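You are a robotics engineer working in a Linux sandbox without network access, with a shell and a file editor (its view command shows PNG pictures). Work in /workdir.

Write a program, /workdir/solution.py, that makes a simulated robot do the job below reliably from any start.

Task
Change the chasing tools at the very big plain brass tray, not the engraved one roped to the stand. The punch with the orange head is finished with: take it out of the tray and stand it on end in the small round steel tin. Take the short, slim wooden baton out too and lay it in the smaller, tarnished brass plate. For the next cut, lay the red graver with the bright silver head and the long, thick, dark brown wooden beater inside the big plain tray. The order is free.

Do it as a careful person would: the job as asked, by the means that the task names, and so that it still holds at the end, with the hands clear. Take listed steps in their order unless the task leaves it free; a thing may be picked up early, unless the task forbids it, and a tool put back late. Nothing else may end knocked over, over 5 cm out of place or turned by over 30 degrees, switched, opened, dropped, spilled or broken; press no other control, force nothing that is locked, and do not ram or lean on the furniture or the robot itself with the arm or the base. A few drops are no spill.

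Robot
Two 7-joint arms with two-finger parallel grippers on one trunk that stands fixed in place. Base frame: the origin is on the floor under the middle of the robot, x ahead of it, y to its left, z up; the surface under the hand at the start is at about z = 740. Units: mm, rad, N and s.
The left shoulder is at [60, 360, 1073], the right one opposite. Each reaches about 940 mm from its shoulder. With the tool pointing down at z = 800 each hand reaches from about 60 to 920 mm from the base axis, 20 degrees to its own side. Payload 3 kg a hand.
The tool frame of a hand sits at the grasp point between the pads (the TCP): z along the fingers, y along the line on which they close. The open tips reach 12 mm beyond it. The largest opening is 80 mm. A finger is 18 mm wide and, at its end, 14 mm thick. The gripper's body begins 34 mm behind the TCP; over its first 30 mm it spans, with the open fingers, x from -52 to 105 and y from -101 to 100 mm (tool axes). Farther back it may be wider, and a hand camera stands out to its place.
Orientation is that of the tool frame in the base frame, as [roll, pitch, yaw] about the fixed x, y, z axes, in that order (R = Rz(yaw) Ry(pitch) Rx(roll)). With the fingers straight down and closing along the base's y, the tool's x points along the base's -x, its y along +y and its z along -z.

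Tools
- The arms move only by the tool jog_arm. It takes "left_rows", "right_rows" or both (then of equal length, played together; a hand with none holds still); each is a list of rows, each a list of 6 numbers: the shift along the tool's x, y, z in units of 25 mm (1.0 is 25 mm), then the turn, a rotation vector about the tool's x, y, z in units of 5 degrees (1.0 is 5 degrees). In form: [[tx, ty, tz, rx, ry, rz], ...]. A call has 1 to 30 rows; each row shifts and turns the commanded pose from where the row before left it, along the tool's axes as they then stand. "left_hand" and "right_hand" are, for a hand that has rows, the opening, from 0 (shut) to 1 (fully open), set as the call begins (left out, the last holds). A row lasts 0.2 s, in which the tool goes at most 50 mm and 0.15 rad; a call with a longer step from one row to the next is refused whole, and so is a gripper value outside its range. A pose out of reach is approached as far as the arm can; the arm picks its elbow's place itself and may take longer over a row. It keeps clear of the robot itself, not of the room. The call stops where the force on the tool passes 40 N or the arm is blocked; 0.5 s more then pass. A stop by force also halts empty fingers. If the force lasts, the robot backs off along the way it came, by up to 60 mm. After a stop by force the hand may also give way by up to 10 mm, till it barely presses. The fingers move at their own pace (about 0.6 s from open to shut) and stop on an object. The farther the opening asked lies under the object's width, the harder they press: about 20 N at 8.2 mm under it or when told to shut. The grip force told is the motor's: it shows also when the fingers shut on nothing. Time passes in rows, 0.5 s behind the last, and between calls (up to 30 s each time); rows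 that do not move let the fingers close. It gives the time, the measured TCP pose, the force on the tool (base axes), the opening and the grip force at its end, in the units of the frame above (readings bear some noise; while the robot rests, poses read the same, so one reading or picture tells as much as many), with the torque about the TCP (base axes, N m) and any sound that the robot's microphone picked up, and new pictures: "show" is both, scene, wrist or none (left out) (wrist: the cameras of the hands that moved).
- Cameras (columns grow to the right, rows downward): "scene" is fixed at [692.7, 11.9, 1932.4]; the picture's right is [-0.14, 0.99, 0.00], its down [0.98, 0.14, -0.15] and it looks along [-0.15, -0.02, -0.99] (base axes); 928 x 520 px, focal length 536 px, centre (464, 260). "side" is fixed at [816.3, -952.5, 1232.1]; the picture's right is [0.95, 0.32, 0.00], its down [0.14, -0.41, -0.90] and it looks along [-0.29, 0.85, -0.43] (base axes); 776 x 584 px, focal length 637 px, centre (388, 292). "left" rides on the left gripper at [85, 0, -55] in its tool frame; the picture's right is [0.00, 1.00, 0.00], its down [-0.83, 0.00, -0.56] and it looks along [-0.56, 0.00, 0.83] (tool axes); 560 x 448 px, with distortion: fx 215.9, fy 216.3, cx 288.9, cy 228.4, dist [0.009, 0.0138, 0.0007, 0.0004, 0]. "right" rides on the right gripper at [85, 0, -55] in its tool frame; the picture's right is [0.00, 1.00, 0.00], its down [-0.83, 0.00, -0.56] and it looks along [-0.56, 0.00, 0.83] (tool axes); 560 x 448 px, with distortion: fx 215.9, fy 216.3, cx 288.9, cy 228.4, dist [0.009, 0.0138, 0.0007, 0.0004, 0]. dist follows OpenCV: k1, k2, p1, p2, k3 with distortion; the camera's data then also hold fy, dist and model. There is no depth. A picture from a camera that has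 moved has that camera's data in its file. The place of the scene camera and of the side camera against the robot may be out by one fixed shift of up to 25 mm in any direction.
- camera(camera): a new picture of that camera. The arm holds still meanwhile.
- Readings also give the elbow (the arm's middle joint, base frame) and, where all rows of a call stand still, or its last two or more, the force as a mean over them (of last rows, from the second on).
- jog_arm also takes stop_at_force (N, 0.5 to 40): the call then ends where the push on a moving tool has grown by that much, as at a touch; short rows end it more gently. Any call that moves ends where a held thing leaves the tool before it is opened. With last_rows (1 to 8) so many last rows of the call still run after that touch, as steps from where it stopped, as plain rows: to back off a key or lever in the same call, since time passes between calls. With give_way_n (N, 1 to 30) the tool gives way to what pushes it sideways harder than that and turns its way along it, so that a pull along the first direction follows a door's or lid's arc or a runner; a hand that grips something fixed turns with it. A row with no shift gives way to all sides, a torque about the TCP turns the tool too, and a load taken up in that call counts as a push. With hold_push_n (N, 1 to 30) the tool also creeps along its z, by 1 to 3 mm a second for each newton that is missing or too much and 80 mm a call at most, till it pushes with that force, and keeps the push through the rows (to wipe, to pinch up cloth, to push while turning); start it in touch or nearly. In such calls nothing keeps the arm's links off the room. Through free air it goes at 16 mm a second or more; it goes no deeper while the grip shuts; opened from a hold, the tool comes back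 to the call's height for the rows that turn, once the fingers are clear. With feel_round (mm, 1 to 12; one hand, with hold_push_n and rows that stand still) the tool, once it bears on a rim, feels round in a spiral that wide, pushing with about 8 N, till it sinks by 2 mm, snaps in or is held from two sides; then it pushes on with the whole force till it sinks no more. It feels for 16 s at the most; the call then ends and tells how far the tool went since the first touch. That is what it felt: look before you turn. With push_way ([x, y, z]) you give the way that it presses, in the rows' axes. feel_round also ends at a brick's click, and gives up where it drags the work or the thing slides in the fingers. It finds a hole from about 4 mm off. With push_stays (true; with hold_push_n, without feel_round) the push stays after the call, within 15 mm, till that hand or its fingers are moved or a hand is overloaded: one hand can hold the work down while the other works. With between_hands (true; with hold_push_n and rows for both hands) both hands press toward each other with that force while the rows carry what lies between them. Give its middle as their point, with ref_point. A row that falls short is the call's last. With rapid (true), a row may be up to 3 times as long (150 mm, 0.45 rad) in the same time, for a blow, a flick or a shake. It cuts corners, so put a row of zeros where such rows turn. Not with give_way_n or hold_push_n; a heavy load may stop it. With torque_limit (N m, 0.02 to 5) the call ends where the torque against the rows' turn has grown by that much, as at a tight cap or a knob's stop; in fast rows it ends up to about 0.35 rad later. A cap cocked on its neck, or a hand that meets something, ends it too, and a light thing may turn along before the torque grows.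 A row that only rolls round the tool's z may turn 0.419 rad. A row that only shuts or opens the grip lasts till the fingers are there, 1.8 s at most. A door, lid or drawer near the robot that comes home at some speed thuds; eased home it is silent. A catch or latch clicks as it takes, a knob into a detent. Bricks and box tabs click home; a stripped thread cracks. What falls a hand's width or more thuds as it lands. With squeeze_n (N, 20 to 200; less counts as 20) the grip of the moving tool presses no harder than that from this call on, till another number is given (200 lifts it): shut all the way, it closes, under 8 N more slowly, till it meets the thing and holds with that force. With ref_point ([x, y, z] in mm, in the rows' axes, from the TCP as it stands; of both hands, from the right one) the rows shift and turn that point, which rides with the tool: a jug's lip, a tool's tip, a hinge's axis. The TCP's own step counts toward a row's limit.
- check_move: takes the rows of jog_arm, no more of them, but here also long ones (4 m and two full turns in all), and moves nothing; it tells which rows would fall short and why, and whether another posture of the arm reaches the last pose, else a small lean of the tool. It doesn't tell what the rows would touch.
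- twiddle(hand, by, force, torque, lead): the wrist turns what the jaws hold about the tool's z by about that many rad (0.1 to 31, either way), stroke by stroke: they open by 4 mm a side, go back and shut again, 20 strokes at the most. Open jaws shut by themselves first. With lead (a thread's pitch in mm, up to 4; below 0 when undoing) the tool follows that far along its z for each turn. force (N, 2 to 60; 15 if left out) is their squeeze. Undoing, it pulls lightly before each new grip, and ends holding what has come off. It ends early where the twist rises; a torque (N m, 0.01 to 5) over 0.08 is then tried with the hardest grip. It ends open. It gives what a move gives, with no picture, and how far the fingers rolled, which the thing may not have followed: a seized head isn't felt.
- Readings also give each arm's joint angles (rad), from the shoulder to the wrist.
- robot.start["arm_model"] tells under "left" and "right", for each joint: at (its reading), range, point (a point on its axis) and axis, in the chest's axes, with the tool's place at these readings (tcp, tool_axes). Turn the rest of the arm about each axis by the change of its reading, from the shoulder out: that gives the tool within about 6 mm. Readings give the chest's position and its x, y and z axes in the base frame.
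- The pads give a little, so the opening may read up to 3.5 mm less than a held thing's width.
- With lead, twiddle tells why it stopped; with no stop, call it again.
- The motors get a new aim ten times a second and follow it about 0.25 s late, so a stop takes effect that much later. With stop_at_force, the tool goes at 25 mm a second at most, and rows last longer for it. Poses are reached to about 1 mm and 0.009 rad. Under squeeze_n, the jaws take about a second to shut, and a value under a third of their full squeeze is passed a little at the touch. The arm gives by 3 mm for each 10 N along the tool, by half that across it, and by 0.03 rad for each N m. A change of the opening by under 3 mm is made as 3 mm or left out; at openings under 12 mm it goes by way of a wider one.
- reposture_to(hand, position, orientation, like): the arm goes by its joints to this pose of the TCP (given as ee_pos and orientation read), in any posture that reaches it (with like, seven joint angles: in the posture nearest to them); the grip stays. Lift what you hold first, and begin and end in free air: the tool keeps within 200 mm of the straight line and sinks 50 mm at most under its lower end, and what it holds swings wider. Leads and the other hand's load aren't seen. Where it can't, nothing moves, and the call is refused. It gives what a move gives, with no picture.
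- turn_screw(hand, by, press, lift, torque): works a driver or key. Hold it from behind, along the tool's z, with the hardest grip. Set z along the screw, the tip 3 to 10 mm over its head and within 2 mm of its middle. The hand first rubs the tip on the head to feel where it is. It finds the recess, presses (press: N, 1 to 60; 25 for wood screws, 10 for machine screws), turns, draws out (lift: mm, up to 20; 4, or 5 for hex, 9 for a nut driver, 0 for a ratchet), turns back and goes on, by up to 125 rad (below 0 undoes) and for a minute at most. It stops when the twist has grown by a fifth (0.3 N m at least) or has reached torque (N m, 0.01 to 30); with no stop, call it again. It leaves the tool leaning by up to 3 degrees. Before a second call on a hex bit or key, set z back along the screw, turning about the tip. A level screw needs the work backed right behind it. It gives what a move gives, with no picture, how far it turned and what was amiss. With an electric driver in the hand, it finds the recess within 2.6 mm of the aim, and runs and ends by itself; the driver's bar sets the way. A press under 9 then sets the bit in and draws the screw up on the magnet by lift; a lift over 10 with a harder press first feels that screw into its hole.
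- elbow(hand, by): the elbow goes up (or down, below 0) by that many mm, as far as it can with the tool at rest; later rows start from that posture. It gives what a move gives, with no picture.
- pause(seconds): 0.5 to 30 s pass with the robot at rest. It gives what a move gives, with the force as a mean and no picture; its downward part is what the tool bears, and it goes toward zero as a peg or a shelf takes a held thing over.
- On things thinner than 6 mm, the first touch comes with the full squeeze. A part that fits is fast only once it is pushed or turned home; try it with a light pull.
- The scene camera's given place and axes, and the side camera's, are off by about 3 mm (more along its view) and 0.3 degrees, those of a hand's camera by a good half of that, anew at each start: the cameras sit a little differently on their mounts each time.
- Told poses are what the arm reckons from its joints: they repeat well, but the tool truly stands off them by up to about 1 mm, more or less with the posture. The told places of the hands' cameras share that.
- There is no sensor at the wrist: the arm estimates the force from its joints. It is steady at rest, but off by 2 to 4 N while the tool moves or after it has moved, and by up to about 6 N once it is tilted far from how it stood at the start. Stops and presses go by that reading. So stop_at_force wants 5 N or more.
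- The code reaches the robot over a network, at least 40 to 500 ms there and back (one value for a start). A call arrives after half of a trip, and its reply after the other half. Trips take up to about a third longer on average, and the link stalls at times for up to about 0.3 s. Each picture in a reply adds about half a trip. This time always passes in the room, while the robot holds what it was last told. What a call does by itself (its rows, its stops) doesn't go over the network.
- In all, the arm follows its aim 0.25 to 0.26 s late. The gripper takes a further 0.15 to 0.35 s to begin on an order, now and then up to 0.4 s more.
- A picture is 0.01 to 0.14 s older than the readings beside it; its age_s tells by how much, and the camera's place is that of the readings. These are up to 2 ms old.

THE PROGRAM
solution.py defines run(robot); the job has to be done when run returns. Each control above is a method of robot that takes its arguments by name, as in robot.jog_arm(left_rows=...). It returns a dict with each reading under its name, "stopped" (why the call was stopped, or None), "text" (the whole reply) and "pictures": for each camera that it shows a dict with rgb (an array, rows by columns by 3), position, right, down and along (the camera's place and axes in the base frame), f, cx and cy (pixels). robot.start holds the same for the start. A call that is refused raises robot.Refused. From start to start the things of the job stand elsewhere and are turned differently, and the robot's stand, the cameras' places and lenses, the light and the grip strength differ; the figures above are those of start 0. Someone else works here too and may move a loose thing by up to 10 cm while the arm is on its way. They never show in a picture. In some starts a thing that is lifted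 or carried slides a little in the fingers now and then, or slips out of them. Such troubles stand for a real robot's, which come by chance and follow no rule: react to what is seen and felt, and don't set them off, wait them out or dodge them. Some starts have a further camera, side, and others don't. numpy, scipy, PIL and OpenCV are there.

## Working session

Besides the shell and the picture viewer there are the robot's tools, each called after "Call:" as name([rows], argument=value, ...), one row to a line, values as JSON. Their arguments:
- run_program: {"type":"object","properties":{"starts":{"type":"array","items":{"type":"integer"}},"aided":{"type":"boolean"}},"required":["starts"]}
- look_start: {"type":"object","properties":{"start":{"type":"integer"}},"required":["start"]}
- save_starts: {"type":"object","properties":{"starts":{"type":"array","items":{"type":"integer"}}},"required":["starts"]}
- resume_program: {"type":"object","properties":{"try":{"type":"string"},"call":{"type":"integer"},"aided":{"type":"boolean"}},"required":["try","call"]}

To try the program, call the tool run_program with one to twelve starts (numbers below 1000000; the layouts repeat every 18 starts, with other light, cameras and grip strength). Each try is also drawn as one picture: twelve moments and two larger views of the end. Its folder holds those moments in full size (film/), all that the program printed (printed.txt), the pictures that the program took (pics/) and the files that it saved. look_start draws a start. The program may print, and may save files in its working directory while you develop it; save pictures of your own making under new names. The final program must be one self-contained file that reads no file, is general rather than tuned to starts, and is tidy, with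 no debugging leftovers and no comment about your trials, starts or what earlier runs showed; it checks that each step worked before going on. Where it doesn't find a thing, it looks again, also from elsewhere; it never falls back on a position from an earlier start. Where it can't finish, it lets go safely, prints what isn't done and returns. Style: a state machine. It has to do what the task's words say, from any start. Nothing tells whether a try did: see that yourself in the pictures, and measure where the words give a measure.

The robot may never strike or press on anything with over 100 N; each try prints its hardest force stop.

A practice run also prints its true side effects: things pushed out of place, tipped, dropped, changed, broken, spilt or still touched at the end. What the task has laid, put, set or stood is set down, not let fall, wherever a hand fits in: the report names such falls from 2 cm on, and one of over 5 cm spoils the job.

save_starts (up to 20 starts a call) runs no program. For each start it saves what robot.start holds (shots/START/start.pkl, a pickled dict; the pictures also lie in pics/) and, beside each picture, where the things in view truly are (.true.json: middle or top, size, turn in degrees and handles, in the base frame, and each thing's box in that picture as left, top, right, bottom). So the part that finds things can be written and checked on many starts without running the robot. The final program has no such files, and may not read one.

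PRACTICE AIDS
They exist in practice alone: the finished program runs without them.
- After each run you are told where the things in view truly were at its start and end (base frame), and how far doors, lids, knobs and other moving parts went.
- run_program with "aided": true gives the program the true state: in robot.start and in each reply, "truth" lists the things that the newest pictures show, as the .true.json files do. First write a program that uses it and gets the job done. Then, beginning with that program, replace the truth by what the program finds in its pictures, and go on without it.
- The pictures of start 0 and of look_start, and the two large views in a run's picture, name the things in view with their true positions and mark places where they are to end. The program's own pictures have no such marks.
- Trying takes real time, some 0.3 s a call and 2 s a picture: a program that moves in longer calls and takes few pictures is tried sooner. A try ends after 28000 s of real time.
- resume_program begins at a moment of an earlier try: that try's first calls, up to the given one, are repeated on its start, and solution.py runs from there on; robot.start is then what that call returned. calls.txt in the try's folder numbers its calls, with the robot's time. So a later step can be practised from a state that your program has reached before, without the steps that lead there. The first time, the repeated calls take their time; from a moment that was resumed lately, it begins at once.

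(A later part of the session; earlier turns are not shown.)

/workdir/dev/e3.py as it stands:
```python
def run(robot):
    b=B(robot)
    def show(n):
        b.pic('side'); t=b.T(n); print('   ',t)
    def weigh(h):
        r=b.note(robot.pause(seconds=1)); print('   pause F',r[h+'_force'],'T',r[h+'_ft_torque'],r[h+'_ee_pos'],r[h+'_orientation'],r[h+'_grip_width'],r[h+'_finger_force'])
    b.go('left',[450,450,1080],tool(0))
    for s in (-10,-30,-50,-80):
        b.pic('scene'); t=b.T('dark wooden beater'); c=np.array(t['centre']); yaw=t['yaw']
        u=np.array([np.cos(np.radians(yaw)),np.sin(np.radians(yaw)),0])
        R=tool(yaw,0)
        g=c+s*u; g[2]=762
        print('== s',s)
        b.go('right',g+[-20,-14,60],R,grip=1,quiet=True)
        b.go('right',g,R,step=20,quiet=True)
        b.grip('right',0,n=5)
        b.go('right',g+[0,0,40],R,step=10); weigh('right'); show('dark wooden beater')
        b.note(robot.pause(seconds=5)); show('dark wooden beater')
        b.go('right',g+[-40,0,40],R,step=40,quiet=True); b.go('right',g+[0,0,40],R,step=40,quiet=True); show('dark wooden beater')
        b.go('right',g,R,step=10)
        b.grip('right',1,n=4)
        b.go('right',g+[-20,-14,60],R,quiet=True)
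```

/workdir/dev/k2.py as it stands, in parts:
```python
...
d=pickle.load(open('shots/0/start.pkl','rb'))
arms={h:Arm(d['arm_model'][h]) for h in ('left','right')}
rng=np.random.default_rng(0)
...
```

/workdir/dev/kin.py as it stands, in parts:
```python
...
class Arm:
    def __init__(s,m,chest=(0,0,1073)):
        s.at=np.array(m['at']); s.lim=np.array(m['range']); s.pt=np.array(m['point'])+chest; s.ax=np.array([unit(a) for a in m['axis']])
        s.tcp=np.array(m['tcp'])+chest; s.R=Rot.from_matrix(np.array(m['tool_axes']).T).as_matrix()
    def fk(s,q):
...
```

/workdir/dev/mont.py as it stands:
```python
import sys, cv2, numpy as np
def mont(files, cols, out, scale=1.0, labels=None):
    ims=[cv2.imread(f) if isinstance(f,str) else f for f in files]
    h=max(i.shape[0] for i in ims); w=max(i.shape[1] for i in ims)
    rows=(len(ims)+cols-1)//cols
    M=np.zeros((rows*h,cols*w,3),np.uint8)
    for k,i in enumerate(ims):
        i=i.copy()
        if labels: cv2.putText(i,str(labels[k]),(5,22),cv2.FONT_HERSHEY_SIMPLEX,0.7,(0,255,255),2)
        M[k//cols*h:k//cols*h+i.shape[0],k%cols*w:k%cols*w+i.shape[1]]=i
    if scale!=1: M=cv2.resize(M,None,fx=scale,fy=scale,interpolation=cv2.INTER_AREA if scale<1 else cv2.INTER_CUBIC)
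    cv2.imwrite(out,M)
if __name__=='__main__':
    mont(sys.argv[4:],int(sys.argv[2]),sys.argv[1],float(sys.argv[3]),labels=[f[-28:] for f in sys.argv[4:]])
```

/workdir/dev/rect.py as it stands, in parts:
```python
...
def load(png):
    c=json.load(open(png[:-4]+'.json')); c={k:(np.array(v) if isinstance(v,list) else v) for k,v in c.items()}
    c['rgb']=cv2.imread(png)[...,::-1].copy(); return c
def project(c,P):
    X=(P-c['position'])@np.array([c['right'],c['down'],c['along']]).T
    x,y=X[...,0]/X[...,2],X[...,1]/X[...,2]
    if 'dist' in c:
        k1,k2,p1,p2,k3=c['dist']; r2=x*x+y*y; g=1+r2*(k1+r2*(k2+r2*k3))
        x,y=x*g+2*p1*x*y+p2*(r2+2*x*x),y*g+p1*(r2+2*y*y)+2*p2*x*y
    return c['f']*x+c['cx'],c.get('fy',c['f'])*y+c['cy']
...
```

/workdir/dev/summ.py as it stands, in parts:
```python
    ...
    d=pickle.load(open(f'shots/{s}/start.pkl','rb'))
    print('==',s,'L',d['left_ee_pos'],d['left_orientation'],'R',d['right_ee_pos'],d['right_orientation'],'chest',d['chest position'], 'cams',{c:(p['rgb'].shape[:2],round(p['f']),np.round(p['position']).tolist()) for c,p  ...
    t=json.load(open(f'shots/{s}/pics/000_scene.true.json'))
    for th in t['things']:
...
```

View /workdir/v/a.png

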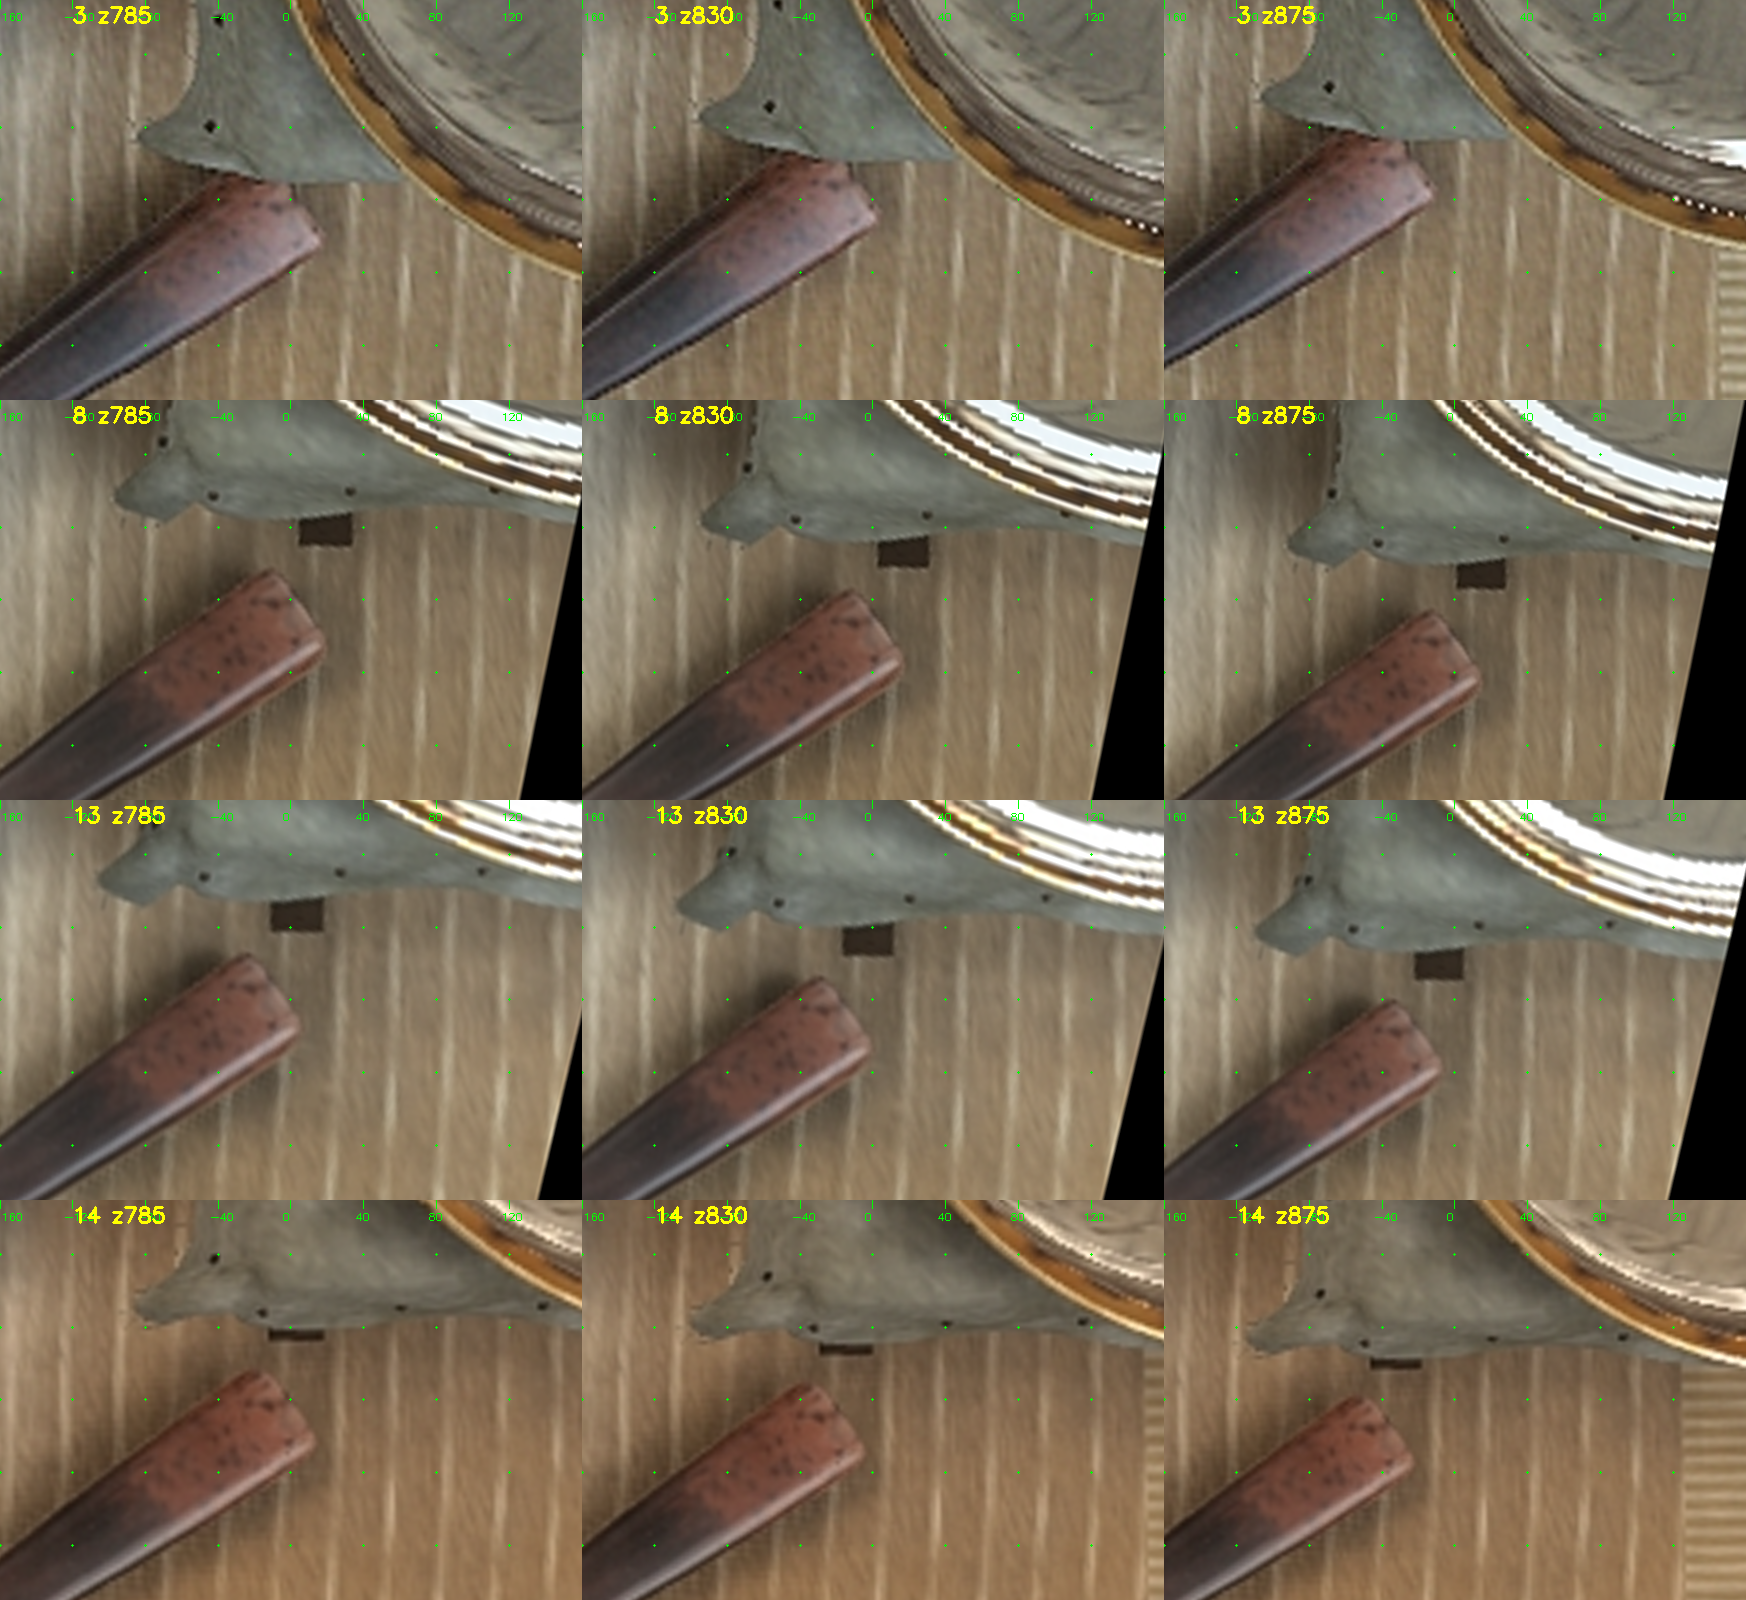

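```bash
cd /workdir; python3 - <<'E'
import sys; sys.path.insert(0,'dev')
from rect import *
from mont import mont
ims=[]
for s,box in ((0,(130,400,460,776)),(12,(80,350,440,756)),(9,(150,420,0,316))):
    t={x['name']:x for x in json.load(open(f'shots/{s}/pics/000_scene.true.json'))['things']}
    c=np.array(t['dark wooden beater']['centre'])
    cam=load(f'shots/{s}/pics/000_side.png'); im=cv2.resize(cam['rgb'][...,::-1],None,fx=2,fy=2,interpolation=cv2.INTER_CUBIC)
    for (dx,dy) in ((136-60,95+70),(136+10,95+230)):
      for z in range(780,1000,20):
        u,v=project(cam,np.array([c[0]+dx,c[1]+dy,z])); cv2.circle(im,(int(2*u),int(2*v)),2,(0,255,0),-1); cv2.putText(im,str(z),(int(2*u)+4,int(2*v)+4),0,0.4,(0,255,255))
    ims.append(im[2*box[0]:2*box[1],2*box[2]:2*box[3]])
mont(ims,3,'v/b.png')
E
```

```text
(no output)
```

View /workdir/v/b.png

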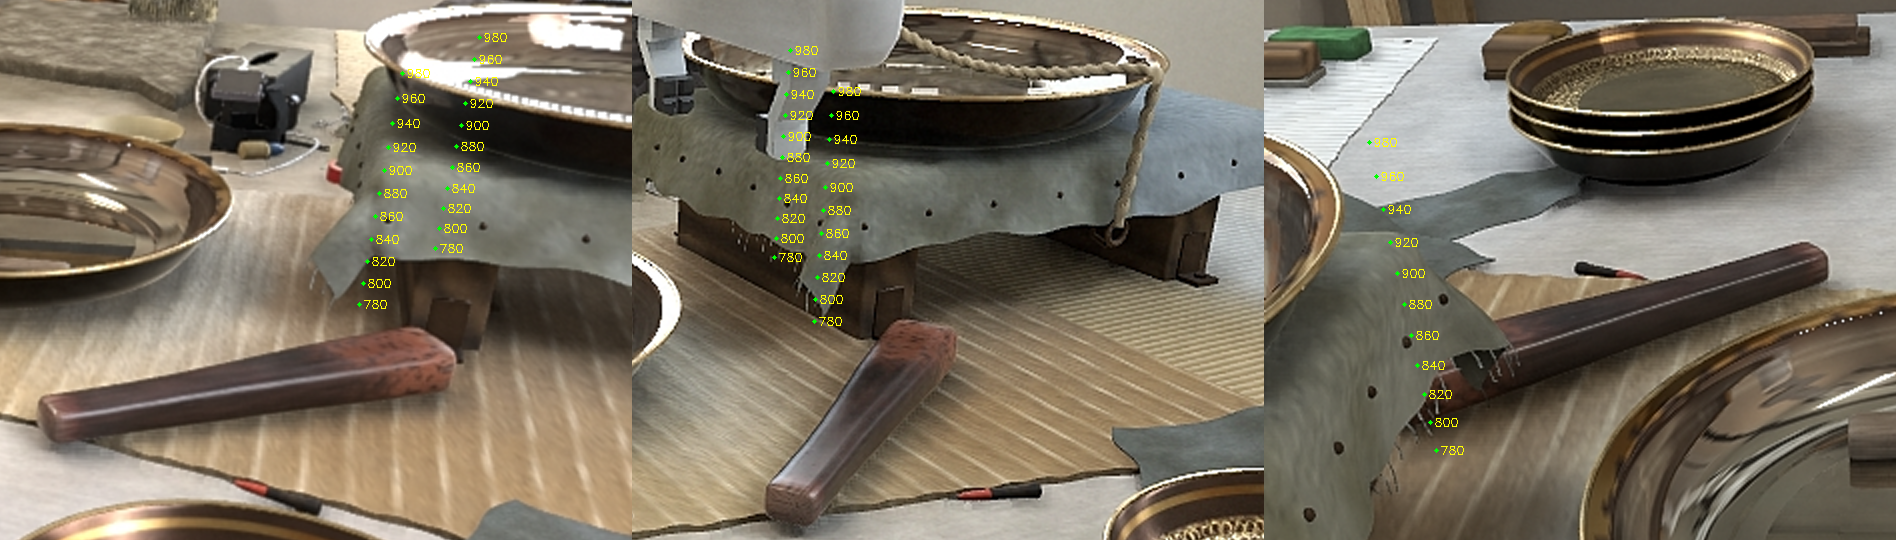

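```bash
mkdir -p /workdir/src; cd /workdir; cat > src/a_things.py <<'E'
"""Change the chasing tools at the big plain brass tray.

The punch goes on end into the tin, the baton into the tarnished plate, the
graver and the beater into the tray.  Lengths are mm and angles are degrees,
in the robot's base frame, unless a comment says otherwise.
"""
import enum
import itertools
from dataclasses import dataclass, field, replace

import cv2
import numpy as np
from scipy import ndimage, optimize
from scipy.spatial.transform import Rotation

TABLE = 740.0
UP = np.array([0.0, 0.0, 1.0])
HANDS = ("left", "right")


def unit(vector):
    return vector / np.linalg.norm(vector, axis=-1, keepdims=True)


def heading(yaw):
    return np.array([np.cos(np.radians(yaw)), np.sin(np.radians(yaw)), 0.0])


def bearing(vector):
    return float(np.degrees(np.arctan2(vector[1], vector[0])))


def wrap(angle):
    return (angle + 180.0) % 360.0 - 180.0


def apart(a, b):
    """Distance in the plane of the bench."""
    return np.linalg.norm(np.asarray(a)[..., :2] - np.asarray(b)[..., :2], axis=-1)


# ---------------------------------------------------------------- the things

@dataclass(frozen=True, eq=False)
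class Vessel:
    """A round vessel; wall lists (radius, height) from the floor's edge to the rim."""
    name: str
    wall: tuple

    @property
    def floor_radius(self):
        return self.wall[0][0]

    @property
    def floor(self):
        return self.wall[0][1]

    @property
    def radius(self):
        return self.wall[-1][0]

    @property
    def height(self):
        return self.wall[-1][1]


@dataclass(frozen=True, eq=False)
class Rod:
    """A tool; widths and heights are those at its handle end and its working end."""
    name: str
    length: float
    widths: tuple
    heights: tuple
    home: Vessel

    def width(self, along):
        return np.interp(along, (-self.length / 2, self.length / 2), self.widths)

    def height(self, along):
        return np.interp(along, (-self.length / 2, self.length / 2), self.heights)


TRAY = Vessel("big plain tray", ((165, 9.5), (179, 16), (194, 28), (209, 55), (221, 65), (230, 65)))
PLATE = Vessel("tarnished plate", ((106, 7), (114, 19), (118, 23), (121.5, 23)))
TIN = Vessel("steel tin", ((30.5, 4), (31, 70), (33.5, 70)))
PUNCH = Rod("orange-headed punch", 86, (14, 7), (14, 7), TIN)
BATON = Rod("short baton", 197, (22, 28), (18, 22), PLATE)
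GRAVER = Rod("red graver", 98, (16, 8), (16, 8), TRAY)
BEATER = Rod("dark beater", 333, (36, 58), (26, 40), TRAY)
VESSELS = (TRAY, PLATE, TIN)
RODS = (BATON, GRAVER, PUNCH, BEATER)


@dataclass
class Spot:
    """Where a thing is: the middle of its underside, its heading and the slope under it."""
    at: np.ndarray
    yaw: float = 0.0
    slope: np.ndarray = field(default_factory=lambda: np.zeros(2))
    on_end: bool = False

    def level(self, points):
        """Height of the underside's plane at these points."""
        return self.at[2] + (np.asarray(points)[..., :2] - self.at[:2]) @ self.slope

    def along(self, distance):
        points = self.at + np.multiply.outer(distance, heading(self.yaw))
        points[..., 2] = self.level(points)
        return points


class Bench(dict):
    """What is known of the bench: a Spot for each thing that has been found."""

    def vessel_at(self, point):
        for vessel in VESSELS:
            if vessel in self and apart(point, self[vessel].at) < vessel.radius:
                return vessel
        return None

    def rest(self, point, yaw):
        """The Spot of a rod that lies flat with its middle over this point."""
        vessel = self.vessel_at(point)
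        if vessel is None:
            return Spot(np.array([point[0], point[1], TABLE]), yaw)
        base = self[vessel]
        return Spot(np.array([point[0], point[1], base.level(point) + vessel.floor]), yaw, base.slope)

    def is_home(self, rod):
        if rod not in self or rod.home not in self:
            return False
        spot = self[rod]
        if rod is PUNCH:
            return spot.on_end
        ends = spot.along(np.array([-0.5, 0.5]) * rod.length)
        return apart(ends, self[rod.home].at).max() < (rod.home.floor_radius + rod.home.radius) / 2

    def clearance(self, points, ignore=()):
        """Least distance of the points from the vessels' walls and from the rods."""
        least = np.inf
        for thing, spot in self.items():
            if thing in ignore:
                continue
            if isinstance(thing, Vessel):
                table = WALL_DISTANCE[thing]
                radius = np.clip(apart(points, spot.at), 0, table.shape[1] - 1).astype(int)
                height = np.clip(points[:, 2] - spot.level(points), 0, table.shape[0] - 1).astype(int)
                distance = table[height, radius]
            elif spot.on_end:
                distance = np.hypot(np.maximum(apart(points, spot.at) - TIN.radius, 0),
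                                    np.maximum(points[:, 2] - spot.at[2] - thing.length, 0))
            else:
                along = (points - spot.at) @ heading(spot.yaw)
                across = (points - spot.at) @ heading(spot.yaw + 90)
                outside = (np.abs(along) - thing.length / 2, np.abs(across) - thing.width(along) / 2,
                           points[:, 2] - spot.level(points) - thing.height(along))
                distance = np.linalg.norm(np.maximum(outside, 0), axis=0)
            least = min(least, float(distance.min()))
        return least


def wall_distance(vessel, margin=60):
    """Table of the distance from a vessel's wall, by height and radius."""
    free = np.ones((int(vessel.height) + margin, int(vessel.radius) + margin), np.uint8)
    outline = [(vessel.floor_radius, 0), *vessel.wall, (vessel.radius, 0)]
    cv2.fillPoly(free, [np.rint(outline).astype(np.int32)], 0)
    return ndimage.distance_transform_edt(free)


WALL_DISTANCE = {vessel: wall_distance(vessel) for vessel in VESSELS}

E
cat > src/b_arm.py <<'E'

# ------------------------------------------------------------------ the arms

@dataclass
class Pose:
    """A pose of the TCP.

    With pitch and roll at 0 the fingers point down and the hand's camera looks
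    toward yaw.  Pitch swings the fingers toward yaw, roll swings them to its left.
    """
    at: np.ndarray
    yaw: float
    pitch: float = 0.0
    roll: float = 0.0

    @property
    def axes(self):
        turn = Rotation.from_euler("ZXY", [self.yaw, self.roll, -self.pitch], degrees=True)
        return turn.as_matrix() * [-1, 1, -1]

    def moved(self, shift):
        return replace(self, at=self.at + shift)

    def at_height(self, height):
        return self.moved((height - self.at[2]) * UP)

    def toward(self, other, share):
        mine = np.array([*self.at, self.yaw, self.pitch, self.roll])
        blend = mine + share * (np.array([*other.at, other.yaw, other.pitch, other.roll]) - mine)
        return Pose(blend[:3], *blend[3:])

    def to_base(self, points):
        return self.at + np.asarray(points) @ self.axes.T


def box_points(xs, ys, zs, spacing=8.0):
    """Points on the surface of a box."""
    grids = [np.linspace(a, b, max(2, int(np.ceil(abs(b - a) / spacing)) + 1)) for a, b in (xs, ys, zs)]
    points = np.stack(np.meshgrid(*grids), -1).reshape(-1, 3)
    return points[np.any([np.isin(points[:, k], grid[[0, -1]]) for k, grid in enumerate(grids)], axis=0)]


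HAND_BODY = np.vstack([
    box_points((-20, 20), (-96, 96), (-44, -35)),           # palm
    box_points((-26, 26), (-102, 102), (-70, -45), 12),
    box_points((-32, 32), (-102, 102), (-110, -70), 16),
    box_points((-52, -26), (-17, 17), (-88, -44), 12),      # block opposite the camera
    box_points((-45, 45), (-45, 45), (-170, -110), 20),     # wrist
    [(x, y, z) for y in (-14, 0, 14)                        # camera and its stalk
     for x, z in ((78, -66), (89, -58), (100, -50), (107, -60), (113, -70), (92, -88), (55, -78))],
])
FINGER_TIP = 12.0
FINGER_HALF_WIDTH = 9.0


def finger_points(opening):
    inner = opening / 2
    one = np.vstack([box_points((-9, 9), (inner, inner + 14), (-10, FINGER_TIP), 6),
                     box_points((-10, 10), (inner + 8, inner + 26), (-34, -20), 8)])
    return np.vstack([one, one * [1, -1, 1]])


def tip_depth(pose, opening):
    """How far the fingers reach below the TCP."""
    corner = (FINGER_HALF_WIDTH, opening / 2 + 14, FINGER_TIP)
    return float(np.abs(pose.axes[2]) @ corner)


class Kinematics:
    """Tells whether an arm takes a pose at ease, with its elbow up."""
    STRETCH = 711.0     # shoulder to wrist
    MARGIN = 0.15       # rad, from the joints' ends

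    def __init__(self, model, chest):
        self.rest = np.array(model["at"])
        self.limits = np.array(model["range"])
        self.points = np.array(model["point"]) + chest
        self.axes = unit(np.array(model["axis"]))
        self.tcp = np.array(model["tcp"]) + chest
        self.tool = Rotation.from_matrix(np.array(model["tool_axes"]).T).as_matrix()
        self.shoulder = self.points[0]
        wrist = (self.tcp - self.points[5]) @ self.tool
        self.wrist_back, self.wrist_aside = wrist[2], np.hypot(*wrist[:2])

    def azimuth(self, point):
        return bearing(point - self.shoulder)

    def spin(self, point, yaw):
        """The last joint's angle with the hand upright at this point and yaw."""
        turned = yaw - bearing(-self.tool[:, 0]) - self.azimuth(point) + self.azimuth(self.tcp)
        return self.rest[6] + np.sign(self.axes[6, 2]) * np.radians(turned)

    def unwound(self, pose):
        """The same pose, with the yaw that lies within the last joint's range."""
        middle = self.limits[6].mean()
        yaws = [wrap(pose.yaw) + turns for turns in (-360, 0, 360)]
        return replace(pose, yaw=min(yaws, key=lambda yaw: abs(self.spin(pose.at, yaw) - middle)))

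    def stretch(self, pose):
        along = pose.axes[:, 2]
        flange = pose.at - self.wrist_back * along - self.shoulder
        return np.hypot(flange @ along, np.linalg.norm(np.cross(flange, along)) - self.wrist_aside)

    def forward(self, joints):
        turn, shift, points, axes = np.eye(3), np.zeros(3), [], []
        for point, axis, angle in zip(self.points, self.axes, joints - self.rest):
            points.append(turn @ point + shift)
            axes.append(turn @ axis)
            joint = cv2.Rodrigues(axis * angle)[0]
            shift, turn = shift + turn @ (point - joint @ point), turn @ joint
        return turn @ self.tcp + shift, turn @ self.tool, np.array(points), np.array(axes)

    def reaches(self, pose):
        low, high = (self.limits + [self.MARGIN, -self.MARGIN]).T
        joints = self.rest.copy()
        joints[0] += np.sign(self.axes[0, 2]) * np.radians(self.azimuth(pose.at) - self.azimuth(self.tcp))
        joints[6] = self.spin(pose.at, pose.yaw)
        if self.stretch(pose) > self.STRETCH or not low[6] < joints[6] < high[6]:
            return False
        upright = Pose(pose.at + 100 * UP, pose.yaw)
        freedom = np.array([1, 1, 0.3, 1, 1, 1, 1])
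        for share in np.clip(np.arange(-3, 22) / 8, 0, 1):
            aim = upright.toward(pose, share)
            tcp, tool, points, axes = self.forward(joints)
            error = np.r_[(aim.at - tcp) / 300, cv2.Rodrigues(aim.axes @ tool.T)[0].ravel()]
            if share == 1 and np.linalg.norm(error) < 2e-3:
                return bool(np.all((joints > low) & (joints < high)) and abs(joints[4]) < 2.0 and joints[5] > 0.05)
            jacobian = np.vstack([np.cross(axes, tcp - points).T / 300, axes.T]) * freedom
            step = freedom * (jacobian.T @ np.linalg.solve(jacobian @ jacobian.T + 1e-3 * np.eye(6), error))
            joints += step / max(1.0, np.abs(step).max() / 0.4)
        return False


class Stopped(Exception):
    """A move was stopped or fell short."""


class Arm:
    """Moves one hand along straight lines and keeps track of the commanded pose."""
    FULL_OPENING = 80.0

    def __init__(self, robot, hand):
        self.robot, self.hand = robot, hand
        self.side = 1 if hand == "left" else -1
        self.reading = robot.start
        self.model = Kinematics(robot.start["arm_model"][hand], np.array(robot.start["chest position"]))
        self.aim = self.measured(0.0)

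    def measured(self, yaw_near):
        axes = Rotation.from_euler("xyz", self.reading[self.hand + "_orientation"]).as_matrix()
        yaw, roll, pitch = Rotation.from_matrix(axes * [-1, 1, -1]).as_euler("ZXY", degrees=True)
        return Pose(np.array(self.reading[self.hand + "_ee_pos"]), yaw_near + wrap(yaw - yaw_near), -pitch, roll)

    @property
    def pose(self):
        return self.measured(self.aim.yaw)

    @property
    def opening(self):
        return self.reading[self.hand + "_grip_width"]

    def jog(self, poses, **options):
        """Play the poses as rows; returns why the call was stopped, or None."""
        for first in range(0, len(poses), 30):
            rows = []
            for pose in poses[first:first + 30]:
                axes = self.aim.axes
                turn = Rotation.from_matrix(axes.T @ pose.axes).as_rotvec(degrees=True)
                rows.append([*map(float, (pose.at - self.aim.at) @ axes / 25), *map(float, turn / 5)])
                self.aim = pose
            self.reading = self.robot.jog_arm(**{self.hand + "_rows": rows}, **options)
            if self.reading["stopped"]:
                self.aim = self.pose
                return self.reading["stopped"]
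        return None

    def line(self, start, goal, step):
        """Poses from start to goal, a step apart at the most, easing in and out."""
        turn = np.linalg.norm([goal.yaw - start.yaw, abs(goal.pitch - start.pitch) + abs(goal.roll - start.roll)])
        length = max(np.linalg.norm(goal.at - start.at) / step, turn / min(7.5, step / 4))
        count = int(np.ceil(length)) + 2
        speed = np.minimum(np.minimum(np.arange(1, count + 1), np.arange(count, 0, -1)), 3)
        if speed.max() * length > speed.sum():
            speed = np.r_[1, 2, [3] * count, 2, 1]
        return [start.toward(goal, share) for share in np.cumsum(speed) / speed.sum()]

    def move(self, *goals, step=45.0, **options):
        """Go through the goals in free air and check the arrival."""
        poses, start = [], self.aim
        for goal in goals:
            poses += self.line(start, goal, step)
            start = goal
        for _ in range(3):
            stopped = self.jog(poses, **options)
            if stopped:
                raise Stopped(f"{self.hand} hand: {stopped}")
            here = self.pose
            if np.linalg.norm(here.at - start.at) < 3 and np.abs(here.axes - start.axes).max() < 0.025:
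                return
            self.aim = here
            poses = self.line(here, start, step)
        raise Stopped(f"{self.hand} hand fell short of its goal")

    def feel(self, goal, step):
        """Go toward the goal until something is touched; returns whether it was."""
        count = max(1, int(np.ceil(np.linalg.norm(goal.at - self.aim.at) / step)))
        return bool(self.jog([self.aim.toward(goal, (k + 1) / count) for k in range(count)], stop_at_force=7))

    def grip(self, opening):
        """Set the opening and wait for the fingers."""
        self.jog([self.aim] * 5, **{self.hand + "_hand": float(np.clip(opening / self.FULL_OPENING, 0, 1))})

E
cat > src/d_plan.py <<'E'

# ------------------------------------------------------------------ planning

SAFE_GAPS = (10.0, 4.0)     # room kept round the hand: a roomy plan is tried first
PUNCH_LEAN = 10.0           # the punch is stood leaning toward the wall it will rest on
PUNCH_FOOT = 4.0            # and its point goes this far off the tin's middle


@dataclass
class Grasp:
    """A way to hold a lying rod.

    along is the place on the rod, flip is 180 where the hand's camera is on
    the working end's side, and skew is the turn that the closing jaws give the rod.
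    """
    hand: str
    along: float
    flip: float
    pitch: float
    roll: float
    skew: float
    cost: float

    def opening(self, rod):
        skew = np.radians(abs(self.skew))
        across = (rod.width(self.along) + 2 * FINGER_HALF_WIDTH * np.sin(skew)) / np.cos(skew)
        return float(min(Arm.FULL_OPENING, across + (34 if rod is BEATER else 24)))

    def pose(self, rod, spot, taking):
        """The hand's pose when it takes the rod from the spot, or lays it there."""
        pose = Pose(spot.along(self.along), spot.yaw + self.flip + taking * self.skew, self.pitch, taking * self.roll)
        lowest = tip_depth(replace(pose, roll=self.roll), self.opening(rod)) + 1
        return pose.moved(max(lowest, rod.height(self.along) - GRIP_DEPTH[rod]) * UP)


GRIP_DEPTH = {PUNCH: 8, GRAVER: 8, BATON: 2, BEATER: 8}     # of the TCP under the rod's top


def grasps(rod, final):
    """The grasps worth trying, best first; final ones suit the way to the rod's home."""
    if rod is BEATER:
        # Held on the handle's side of its balance, the handle comes to rest against the hand.
        ways = [(along, flip, pitch, 0, 0, (10 - along) / 20 + (flip == 0))
                for along in range(10, -91 if final else -141, -10) for flip, pitch in ((180, -28), (0, 18))]
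    elif rod is PUNCH and final:
        ways = [(-34, 180, pitch, 0, skew, (35 + pitch) / 4 + abs(skew) / 10)
                for pitch in (-35, -30, -25) for skew in (0, -15, 15, -30, 30)]
    elif rod is BATON:
        ways = [(along, flip, pitch, roll, skew, abs(along - 4) / 10 + abs(pitch) / 12 + abs(roll) / 12 + abs(skew) / 8)
                for along, flip, pitch, roll, skew in itertools.product(
                    (4, -16, 24), (0, 180), (0, -12, 12, -24), (0, -6, 6), (0, -15, 15))]
    else:
        ways = [(along, flip, pitch, 0, skew, abs(along + 12) / 15 + abs(pitch) / 20 + abs(skew) / 15)
                for along, flip, pitch, skew in itertools.product(
                    (-12, -24, -35, 2, 16), (0, 180), (0, -15, -30, 15), (0, -15, 15, -30, 30, -45, 45))]
    return sorted((Grasp(hand, *way) for way in ways for hand in HANDS), key=lambda grasp: grasp.cost)


@dataclass
class Hold:
    """A rod in a hand: its middle and its direction, in the tool's axes."""
    rod: Rod
    grasp: Grasp
    middle: np.ndarray
    direction: np.ndarray

    @classmethod
    def of(cls, rod, grasp, spot):
        pose = grasp.pose(rod, spot, False)
        ends = spot.along(np.array([-0.5, 0.5]) * rod.length) + np.outer(rod.heights, UP) / 2
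        ends = (ends - pose.at) @ pose.axes
        return cls(rod, grasp, ends.mean(0), unit(ends[1] - ends[0]))

    def point(self, along):
        return self.middle + np.multiply.outer(along, self.direction)


@dataclass
class Plan:
    grasp: Grasp
    take: Pose
    put: Pose
    stage: Spot = None      # where the rod is laid on the way, if it cannot go straight home


class Planner:
    """Chooses a hand, a grasp and a place that are within reach and clear of the other things."""

    def __init__(self, arms, bench):
        self.arms, self.bench = arms, bench

    def fitted(self, hand, pose, opening, rod, gap, fingers_ignore=()):
        """The pose as the arm should take it, or None if the hand does not fit there."""
        model = self.arms[hand].model
        if model.stretch(pose) > model.STRETCH:
            return None
        body = pose.to_base(HAND_BODY)
        if body[:, 2].min() < TABLE + TRAY.floor + gap or self.bench.clearance(body, (rod,)) < gap:
            return None
        if self.bench.clearance(pose.to_base(finger_points(opening)), (rod, *fingers_ignore)) < gap / 2:
            return None
        pose = model.unwound(pose)
        return pose if model.reaches(pose) else None

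    def is_free(self, rod, spot, gap):
        """Whether the rod can lie there without touching another rod or the tin."""
        points = spot.along(np.linspace(-0.5, 0.5, 30) * rod.length)
        return self.bench.clearance(points, (rod, TRAY, PLATE)) > max(rod.widths) / 2 + gap

    def home_spots(self, rod, hand, near_yaw):
        """Places for a rod that is laid in its vessel, best first."""
        middle = self.bench[rod.home].at
        yaws = sorted(range(0, 360, 10), key=lambda yaw: abs(wrap(yaw - near_yaw)))
        if rod is not GRAVER:
            return [self.bench.rest(middle, yaw) for yaw in yaws]
        # The graver goes to one side, leaving room for the beater across the middle.
        across = self.bench[BEATER].yaw if self.bench.is_home(BEATER) else self.arms["right"].model.azimuth(middle)
        return [self.bench.rest(middle + 105 * heading(across + side + turn), across + turn + end)
                for turn in (0, -20, 20, -45, 45, -70, 70) for side in (-90, 90)
                for end in sorted((0, 180), key=lambda end: abs(wrap(across + turn + end - near_yaw)))]

    def stand_pose(self, hold, yaw):
        """The hand's pose with the punch's point just over the tin's floor."""
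        tin = self.bench[TIN]
        pitch = np.degrees(np.arctan2(hold.direction[0], hold.direction[2])) - PUNCH_LEAN
        pose = Pose(tin.at + (TIN.floor + 2) * UP + PUNCH_FOOT * heading(yaw), yaw, pitch)
        return pose.moved(-pose.axes @ hold.point(PUNCH.length / 2))

    def put_home(self, hold, near_yaw, gap):
        """A pose that sets the held rod down in its vessel, or None."""
        rod, grasp = hold.rod, hold.grasp
        if rod is PUNCH:
            sideways = self.arms[grasp.hand].model.azimuth(self.bench[TIN].at) - 80 * self.arms[grasp.hand].side
            options = (self.fitted(grasp.hand, self.stand_pose(hold, yaw), 26, rod, gap, (TIN,))
                       for yaw in sorted(range(0, 360, 10), key=lambda yaw: abs(wrap(yaw - sideways))))
        else:
            options = (self.fitted(grasp.hand, grasp.pose(rod, spot, False), grasp.opening(rod), rod, gap)
                       for spot in self.home_spots(rod, grasp.hand, near_yaw) if self.is_free(rod, spot, gap))
        return next(filter(None, options), None)

    def takes(self, rod, spot, final, gap, prefer=None):
        """The grasps that fit at the spot, each with its pose."""
        def cost(grasp):
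            arm = self.arms[grasp.hand]
            twist = abs(wrap(spot.yaw + grasp.flip - arm.model.azimuth(spot.at)))
            reach = abs(apart(spot.at, arm.model.shoulder) - 550)
            kept = prefer is not None and (grasp.hand, grasp.flip) == (prefer.hand, prefer.flip)
            return grasp.cost + twist / 300 + reach / 400 - 1.5 * kept
        for grasp in sorted(grasps(rod, final), key=cost):
            pose = self.fitted(grasp.hand, grasp.pose(rod, spot, True), grasp.opening(rod), rod, gap)
            if pose:
                yield grasp, pose

    def direct(self, rod, spot, gap, prefer=None):
        tried = set()
        for grasp, take in self.takes(rod, spot, True, gap, prefer):
            kind = (grasp.hand, grasp.along, grasp.flip, grasp.pitch)
            if kind not in tried:
                tried.add(kind)
                put = self.put_home(Hold.of(rod, grasp, spot), spot.yaw, gap)
                if put:
                    return Plan(grasp, take, put)
        return None

    def stages(self, rod):
        """Places where a rod may be laid on its way, to be taken again in a better grasp."""
        spot = self.bench[rod]
        if rod is BEATER and self.bench.vessel_at(spot.at) is None:
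            nearer = [self.bench.rest(spot.at + pull * heading(spot.yaw + 180 + turn), spot.yaw)
                      for pull in (60, 100, 140) for turn in (0, -30, 30, -60, 60, 180)]
            return [stage for stage in nearer
                    if self.bench.clearance(stage.along(np.linspace(-0.5, 0.5, 30) * rod.length), (rod,)) > 35]
        middle = self.bench[TRAY].at
        toward = self.arms["right"].model.azimuth(middle)
        room = TRAY.floor_radius - rod.length / 2
        return [self.bench.rest(middle - share * room * heading(toward), toward + turn)
                for share in (0.4, 0) for turn in (-90, 90, -45, 135, 0, 180)]

    def staged(self, rod, gap, prefer):
        for stage in self.stages(rod):
            if self.is_free(rod, stage, gap) and self.direct(rod, stage, gap):
                for grasp, take in itertools.islice(self.takes(rod, self.bench[rod], False, gap, prefer), 40):
                    put = self.fitted(grasp.hand, grasp.pose(rod, stage, False), grasp.opening(rod), rod, gap)
                    if put:
                        return Plan(grasp, take, put, stage)
        return None

    def plan(self, rod, prefer=None):
        straight = (self.direct(rod, self.bench[rod], gap, prefer) for gap in SAFE_GAPS)
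        by_stage = (self.staged(rod, gap, prefer) for gap in SAFE_GAPS)
        return next(filter(None, itertools.chain(straight, by_stage)), None)

E
cat > dev/plantest.py <<'E'
import sys, pickle, json, time
exec(''.join(open(f'src/{n}.py').read() for n in ('a_things','b_arm','d_plan')))
np.set_printoptions(precision=1, suppress=True)
NAMES={'orange-headed punch':PUNCH,'punch tin':TIN,'short wooden baton':BATON,'tarnished brass plate':PLATE,'red graver':GRAVER,'big blank tray':TRAY,'dark wooden beater':BEATER}
class R: pass
def setup(s):
    r=R(); r.start=pickle.load(open(f'shots/{s}/start.pkl','rb'))
    T={NAMES[t['name']]:t for t in json.load(open(f'shots/{s}/pics/000_scene.true.json'))['things'] if t['name'] in NAMES}
    b=Bench()
    for v in VESSELS: b[v]=Spot(np.array([*T[v]['centre'][:2],740.]),0,np.array([0.033,0]) if v is TRAY else np.zeros(2))
    for rod in RODS: b[rod]=b.rest(T[rod]['centre'],T[rod]['yaw']+(90 if rod in (PUNCH,GRAVER) else 0))
    b[BEATER].at[2]=745
    return {h:Arm(r,h) for h in HANDS},b
if __name__=='__main__':
  for s in range(18):
    arms,b=setup(s); P=Planner(arms,b); print('==',s)
    for rod in RODS:
        for k in range(2):
            t=time.time(); p=P.plan(rod)
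            if p is None: print('  ',rod.name,'NONE',round(time.time()-t,1)); break
            g=p.grasp
            print('   %-8s %-5s s%4d flip%4d p%4d r%3d sk%4d take y%5.0f | put %s y%5.0f p%3.0f  %s  %.1fs'%(rod.name.split()[-1],g.hand,g.along,g.flip,g.pitch,g.roll,g.skew,p.take.yaw,p.put.at,p.put.yaw,p.put.pitch,'STAGE' if p.stage else '',time.time()-t))
            if p.stage: b[rod]=p.stage; continue
            if rod is PUNCH: b[rod]=Spot(b[TIN].at+4*UP,on_end=True)
            else:
                yaw=p.put.yaw-g.flip; b[rod]=b.rest(p.put.at-g.along*heading(yaw),yaw)
            break
E
python3 dev/plantest.py
```

```text
== 0
   baton    right s   4 flip   0 p   0 r -6 sk   0 take y    0 | put [ 466.  -370.   765.1] y    0 p  0    0.1s
   graver   left  s -12 flip 180 p   0 r  0 sk -30 take y -120 | put [636.7 163.3 764.9] y -130 p  0    4.1s
   punch    right s -34 flip 180 p -35 r  0 sk   0 take y  180 | put [ 525.2 -114.3  823.5] y  110 p 45    0.1s
   beater   right s   0 flip 180 p -28 r  0 sk   0 take y  215 | put [564.  240.  774.5] y  210 p-28    0.1s
== 1
   baton    left  s   4 flip   0 p   0 r -6 sk   0 take y    0 | put [ 394.  -340.   765.1] y    0 p  0    0.1s
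   graver   left  s -12 flip 180 p   0 r  0 sk -15 take y -105 | put [590.5 167.1 765. ] y -127 p  0    6.0s
   punch    right s -34 flip 180 p -35 r  0 sk   0 take y  180 | put [502.2 -93.3 823.5] y  110 p 45    0.0s
   beater   left  s  10 flip 180 p -28 r  0 sk   0 take y -145 | put [522.7 245.  775.2] y -150 p-28    0.0s
== 2
   baton    left  s   4 flip   0 p   0 r -6 sk   0 take y    0 | put [ 430.  -322.   765.1] y    0 p  0    0.1s
   graver   right s -24 flip   0 p   0 r  0 sk -30 take y   60 | put [414.2 330.4 759.2] y   55 p  0    3.3s
   punch    left  s   2 flip   0 p   0 r  0 sk   0 take y    0 | put [487.7 248.8 761.6] y  -35 p  0  STAGE  0.3s
   punch    right s -34 flip 180 p -30 r  0 sk   0 take y  145 | put [454.9 -55.8 823.6] y  120 p 49    0.0s
   beater   left  s  10 flip 180 p -28 r  0 sk   0 take y -145 | put [522.7 295.  775.2] y -150 p-28    0.0s
== 3
   baton    right s   4 flip   0 p   0 r -6 sk   0 take y    0 | put [ 520.  -320.   765.1] y    0 p  0    0.1s
   graver   left  s -12 flip 180 p   0 r  0 sk   0 take y  -90 | put [686.1 212.8 764.9] y -130 p  0    10.9s
   punch    right s -34 flip 180 p -35 r  0 sk   0 take y  180 | put [654.2 -72.3 823.5] y  110 p 45    0.1s
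   beater   right s -80 flip 180 p -28 r  0 sk   0 take y  215 | put [544.7 250.  768.9] y  210 p-28    0.2s
== 4
   baton    left  s   4 flip   0 p   0 r -6 sk   0 take y    0 | put [ 452.6 -327.2  765.1] y -250 p  0    0.1s
   graver   left  s -12 flip 180 p   0 r  0 sk   0 take y  -90 | put [639.6 216.2 765. ] y -128 p  0    4.5s
   punch    right s -34 flip 180 p -35 r  0 sk   0 take y  180 | put [510.9 -16.9 823.5] y  120 p 45    0.1s
   beater   right s  10 flip 180 p -28 r  0 sk   0 take y  215 | put [572.7 295.  775.2] y  210 p-28    0.0s
== 5
   baton    right s   4 flip   0 p   0 r -6 sk   0 take y    0 | put [ 428.  -404.   765.1] y    0 p  0    0.1s
   graver   left  s -24 flip 180 p   0 r  0 sk -15 take y -105 | put [431.6 409.3 759.8] y -143 p  0    6.4s
   punch    right s -34 flip 180 p -35 r  0 sk   0 take y  180 | put [511.9 -22.9 823.5] y  120 p 45    0.0s
   beater   left  s  10 flip 180 p -28 r  0 sk   0 take y -145 | put [521.7 346.4 775.2] y -140 p-28    0.1s
== 6
   baton    right s   4 flip   0 p   0 r -6 sk   0 take y    0 | put [ 442.  -391.   765.1] y    0 p  0    0.1s
   graver   left  s -12 flip 180 p   0 r  0 sk -30 take y -120 | put [590.5 167.1 765. ] y -127 p  0    4.6s
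   punch    right s -34 flip 180 p -35 r  0 sk   0 take y  180 | put [ 479.2 -107.3  823.5] y  110 p 45    0.0s
   beater   right s  10 flip 180 p -28 r  0 sk   0 take y  215 | put [522.7 245.  775.2] y  210 p-28    0.0s
== 7
   baton    left  s   4 flip   0 p   0 r -6 sk   0 take y    0 | put [ 493.  -267.   765.1] y    0 p  0    0.1s
   graver   left  s -12 flip 180 p   0 r  0 sk   0 take y  -90 | put [642.2 268.9 765.1] y -126 p  0    5.5s
   punch    right s -34 flip 180 p -35 r  0 sk   0 take y  180 | put [513.9  46.1 823.5] y  120 p 45    0.1s
   beater   left  s -10 flip 180 p -28 r  0 sk   0 take y -145 | put [555.3 335.  773.8] y -150 p-28    0.1s
== 8
   baton    right s   4 flip   0 p   0 r -6 sk   0 take y    0 | put [ 478.  -351.   765.1] y    0 p  0    0.1s
   graver   left  s -12 flip 180 p   0 r  0 sk   0 take y  -90 | put [639.6 216.2 765. ] y -128 p  0    3.6s
   punch    right s -34 flip 180 p -35 r  0 sk   0 take y  180 | put [486.9 -12.9 823.5] y  120 p 45    0.1s
   beater   right s  10 flip 180 p -28 r  0 sk   0 take y  215 | put [573.8 291.7 775.2] y  190 p-28    0.1s
== 9
   baton    right s   4 flip   0 p   0 r -6 sk   0 take y    0 | put [ 482.  -411.   765.1] y    0 p  0    0.2s
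   graver   left  s -24 flip 180 p   0 r  0 sk -15 take y -105 | put [464.8 381.9 759.2] y -126 p  0    5.9s
   punch    left  s   2 flip   0 p   0 r  0 sk   0 take y    0 | put [537.1 299.2 761.6] y  -36 p  0  STAGE  0.3s
   punch    right s -34 flip 180 p -35 r  0 sk  30 take y  174 | put [543.9  -1.9 823.6] y  120 p 44    0.1s
   beater   left  s   0 flip 180 p -28 r  0 sk   0 take y -145 | put [564.  340.  774.5] y -150 p-28    0.1s
== 10
   baton    left  s   4 flip   0 p   0 r -6 sk   0 take y    0 | put [ 449.  -321.   765.1] y    0 p  0    0.1s
   graver   left  s -12 flip 180 p   0 r  0 sk   0 take y  -90 | put [644.4 321.5 765.2] y -124 p  0    6.4s
   punch    left  s -12 flip 180 p   0 r  0 sk   0 take y -180 | put [546.7 342.8 761.9] y  -34 p  0  STAGE  0.6s
   punch    left  s -34 flip 180 p -30 r  0 sk   0 take y  -34 | put [508.1  96.1 824.1] y -160 p 46    0.1s
   beater   left  s  10 flip 180 p -28 r  0 sk   0 take y -145 | put [571.7 396.4 775.2] y -140 p-28    0.1s
== 11
   baton    right s   4 flip   0 p   0 r -6 sk   0 take y    0 | put [ 476.  -382.   765.1] y    0 p  0    0.2s
   graver   left  s -12 flip 180 p   0 r  0 sk -15 take y -105 | put [639.6 216.2 765. ] y -128 p  0    3.7s
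   punch    right s -34 flip 180 p -35 r  0 sk   0 take y  180 | put [518.2 -40.3 823.5] y  110 p 45    0.1s
   beater   right s -10 flip 180 p -28 r  0 sk   0 take y  215 | put [555.3 285.  773.8] y  210 p-28    0.1s
== 12
   baton    right s   4 flip   0 p   0 r -6 sk   0 take y    0 | put [ 480.  -351.   765.1] y    0 p  0    0.2s
   graver   left  s -12 flip 180 p   0 r  0 sk -30 take y -120 | put [636.7 163.3 764.9] y -130 p  0    2.9s
   punch    right s -34 flip 180 p -35 r  0 sk   0 take y  180 | put [ 511.2 -107.3  823.5] y  110 p 45    0.1s
   beater   right s  10 flip 180 p -28 r  0 sk   0 take y  215 | put [572.7 245.  775.2] y  210 p-28    0.0s
== 13
   baton    right s   4 flip   0 p   0 r -6 sk   0 take y    0 | put [ 454.  -461.   765.1] y    0 p  0    0.1s
   graver   left  s -12 flip 180 p   0 r  0 sk   0 take y  -90 | put [639.6 216.2 765. ] y -128 p  0    5.8s
   punch    right s -34 flip 180 p -35 r  0 sk   0 take y  180 | put [ 505.6 -171.   823.5] y  100 p 45    0.1s
   beater   right s -10 flip   0 p  18 r  0 sk   0 take y   35 | put [555.3 285.  773.8] y   30 p 18    0.1s
== 14
   baton    left  s   4 flip   0 p   0 r -6 sk   0 take y    0 | put [ 511.  -264.   765.1] y    0 p  0    0.0s
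   graver   left  s -35 flip 180 p   0 r  0 sk -15 take y -105 | put [509.9 377.7 759.1] y -128 p  0    2.3s
   punch    left  s   2 flip 180 p   0 r  0 sk   0 take y -180 | put [582.2 303.  761.4] y  -38 p  0  STAGE  0.4s
   punch    left  s -34 flip 180 p -35 r  0 sk   0 take y  -38 | put [547.9 -24.2 824.1] y -120 p 41    0.0s
   beater   left  s -90 flip 180 p -28 r  0 sk   0 take y -145 | put [536.1 295.  768.1] y -150 p-28    0.1s
== 15
   baton    left  s   4 flip   0 p   0 r -6 sk   0 take y    0 | put [ 428.  -268.   765.1] y    0 p  0    0.0s
   graver   left  s -24 flip 180 p   0 r  0 sk   0 take y  -90 | put [464.8 381.9 759.2] y -126 p  0    5.8s
   punch    left  s   2 flip   0 p   0 r  0 sk   0 take y    0 | put [537.1 299.2 761.6] y  -36 p  0  STAGE  0.3s
   punch    right s -34 flip 180 p -35 r  0 sk  30 take y  174 | put [534.9  23.1 823.6] y  120 p 44    0.1s
   beater   left  s   0 flip 180 p -28 r  0 sk   0 take y -145 | put [564.  340.  774.5] y -150 p-28    0.1s
== 16
   baton    right s   4 flip   0 p   0 r -6 sk   0 take y    0 | put [ 462.  -342.   765.1] y    0 p  0    0.2s
   graver   left  s   2 flip 180 p  15 r  0 sk  15 take y  -75 | put [482.2 355.9 761.7] y -128 p 15    3.0s
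   punch    left  s   2 flip   0 p   0 r  0 sk   0 take y    0 | put [535.7 250.2 761.6] y  -38 p  0  STAGE  0.3s
   punch    right s -34 flip 180 p -30 r  0 sk   0 take y  142 | put [ 506.2 -110.2  823.6] y  110 p 49    0.0s
   beater   right s  10 flip 180 p -28 r  0 sk   0 take y  215 | put [572.7 295.  775.2] y  210 p-28    0.0s
== 17
   baton    left  s   4 flip   0 p   0 r -6 sk   0 take y    0 | put [ 498.6 -296.2  765.1] y -250 p  0    0.1s
   graver   left  s -12 flip 180 p   0 r  0 sk   0 take y  -90 | put [636.7 163.3 764.9] y -130 p  0    5.3s
   punch    right s -34 flip 180 p -35 r  0 sk   0 take y  180 | put [541.2 -60.3 823.5] y  110 p 45    0.1s
   beater   right s  10 flip 180 p -28 r  0 sk   0 take y  215 | put [572.7 245.  775.2] y  210 p-28    0.0s
```

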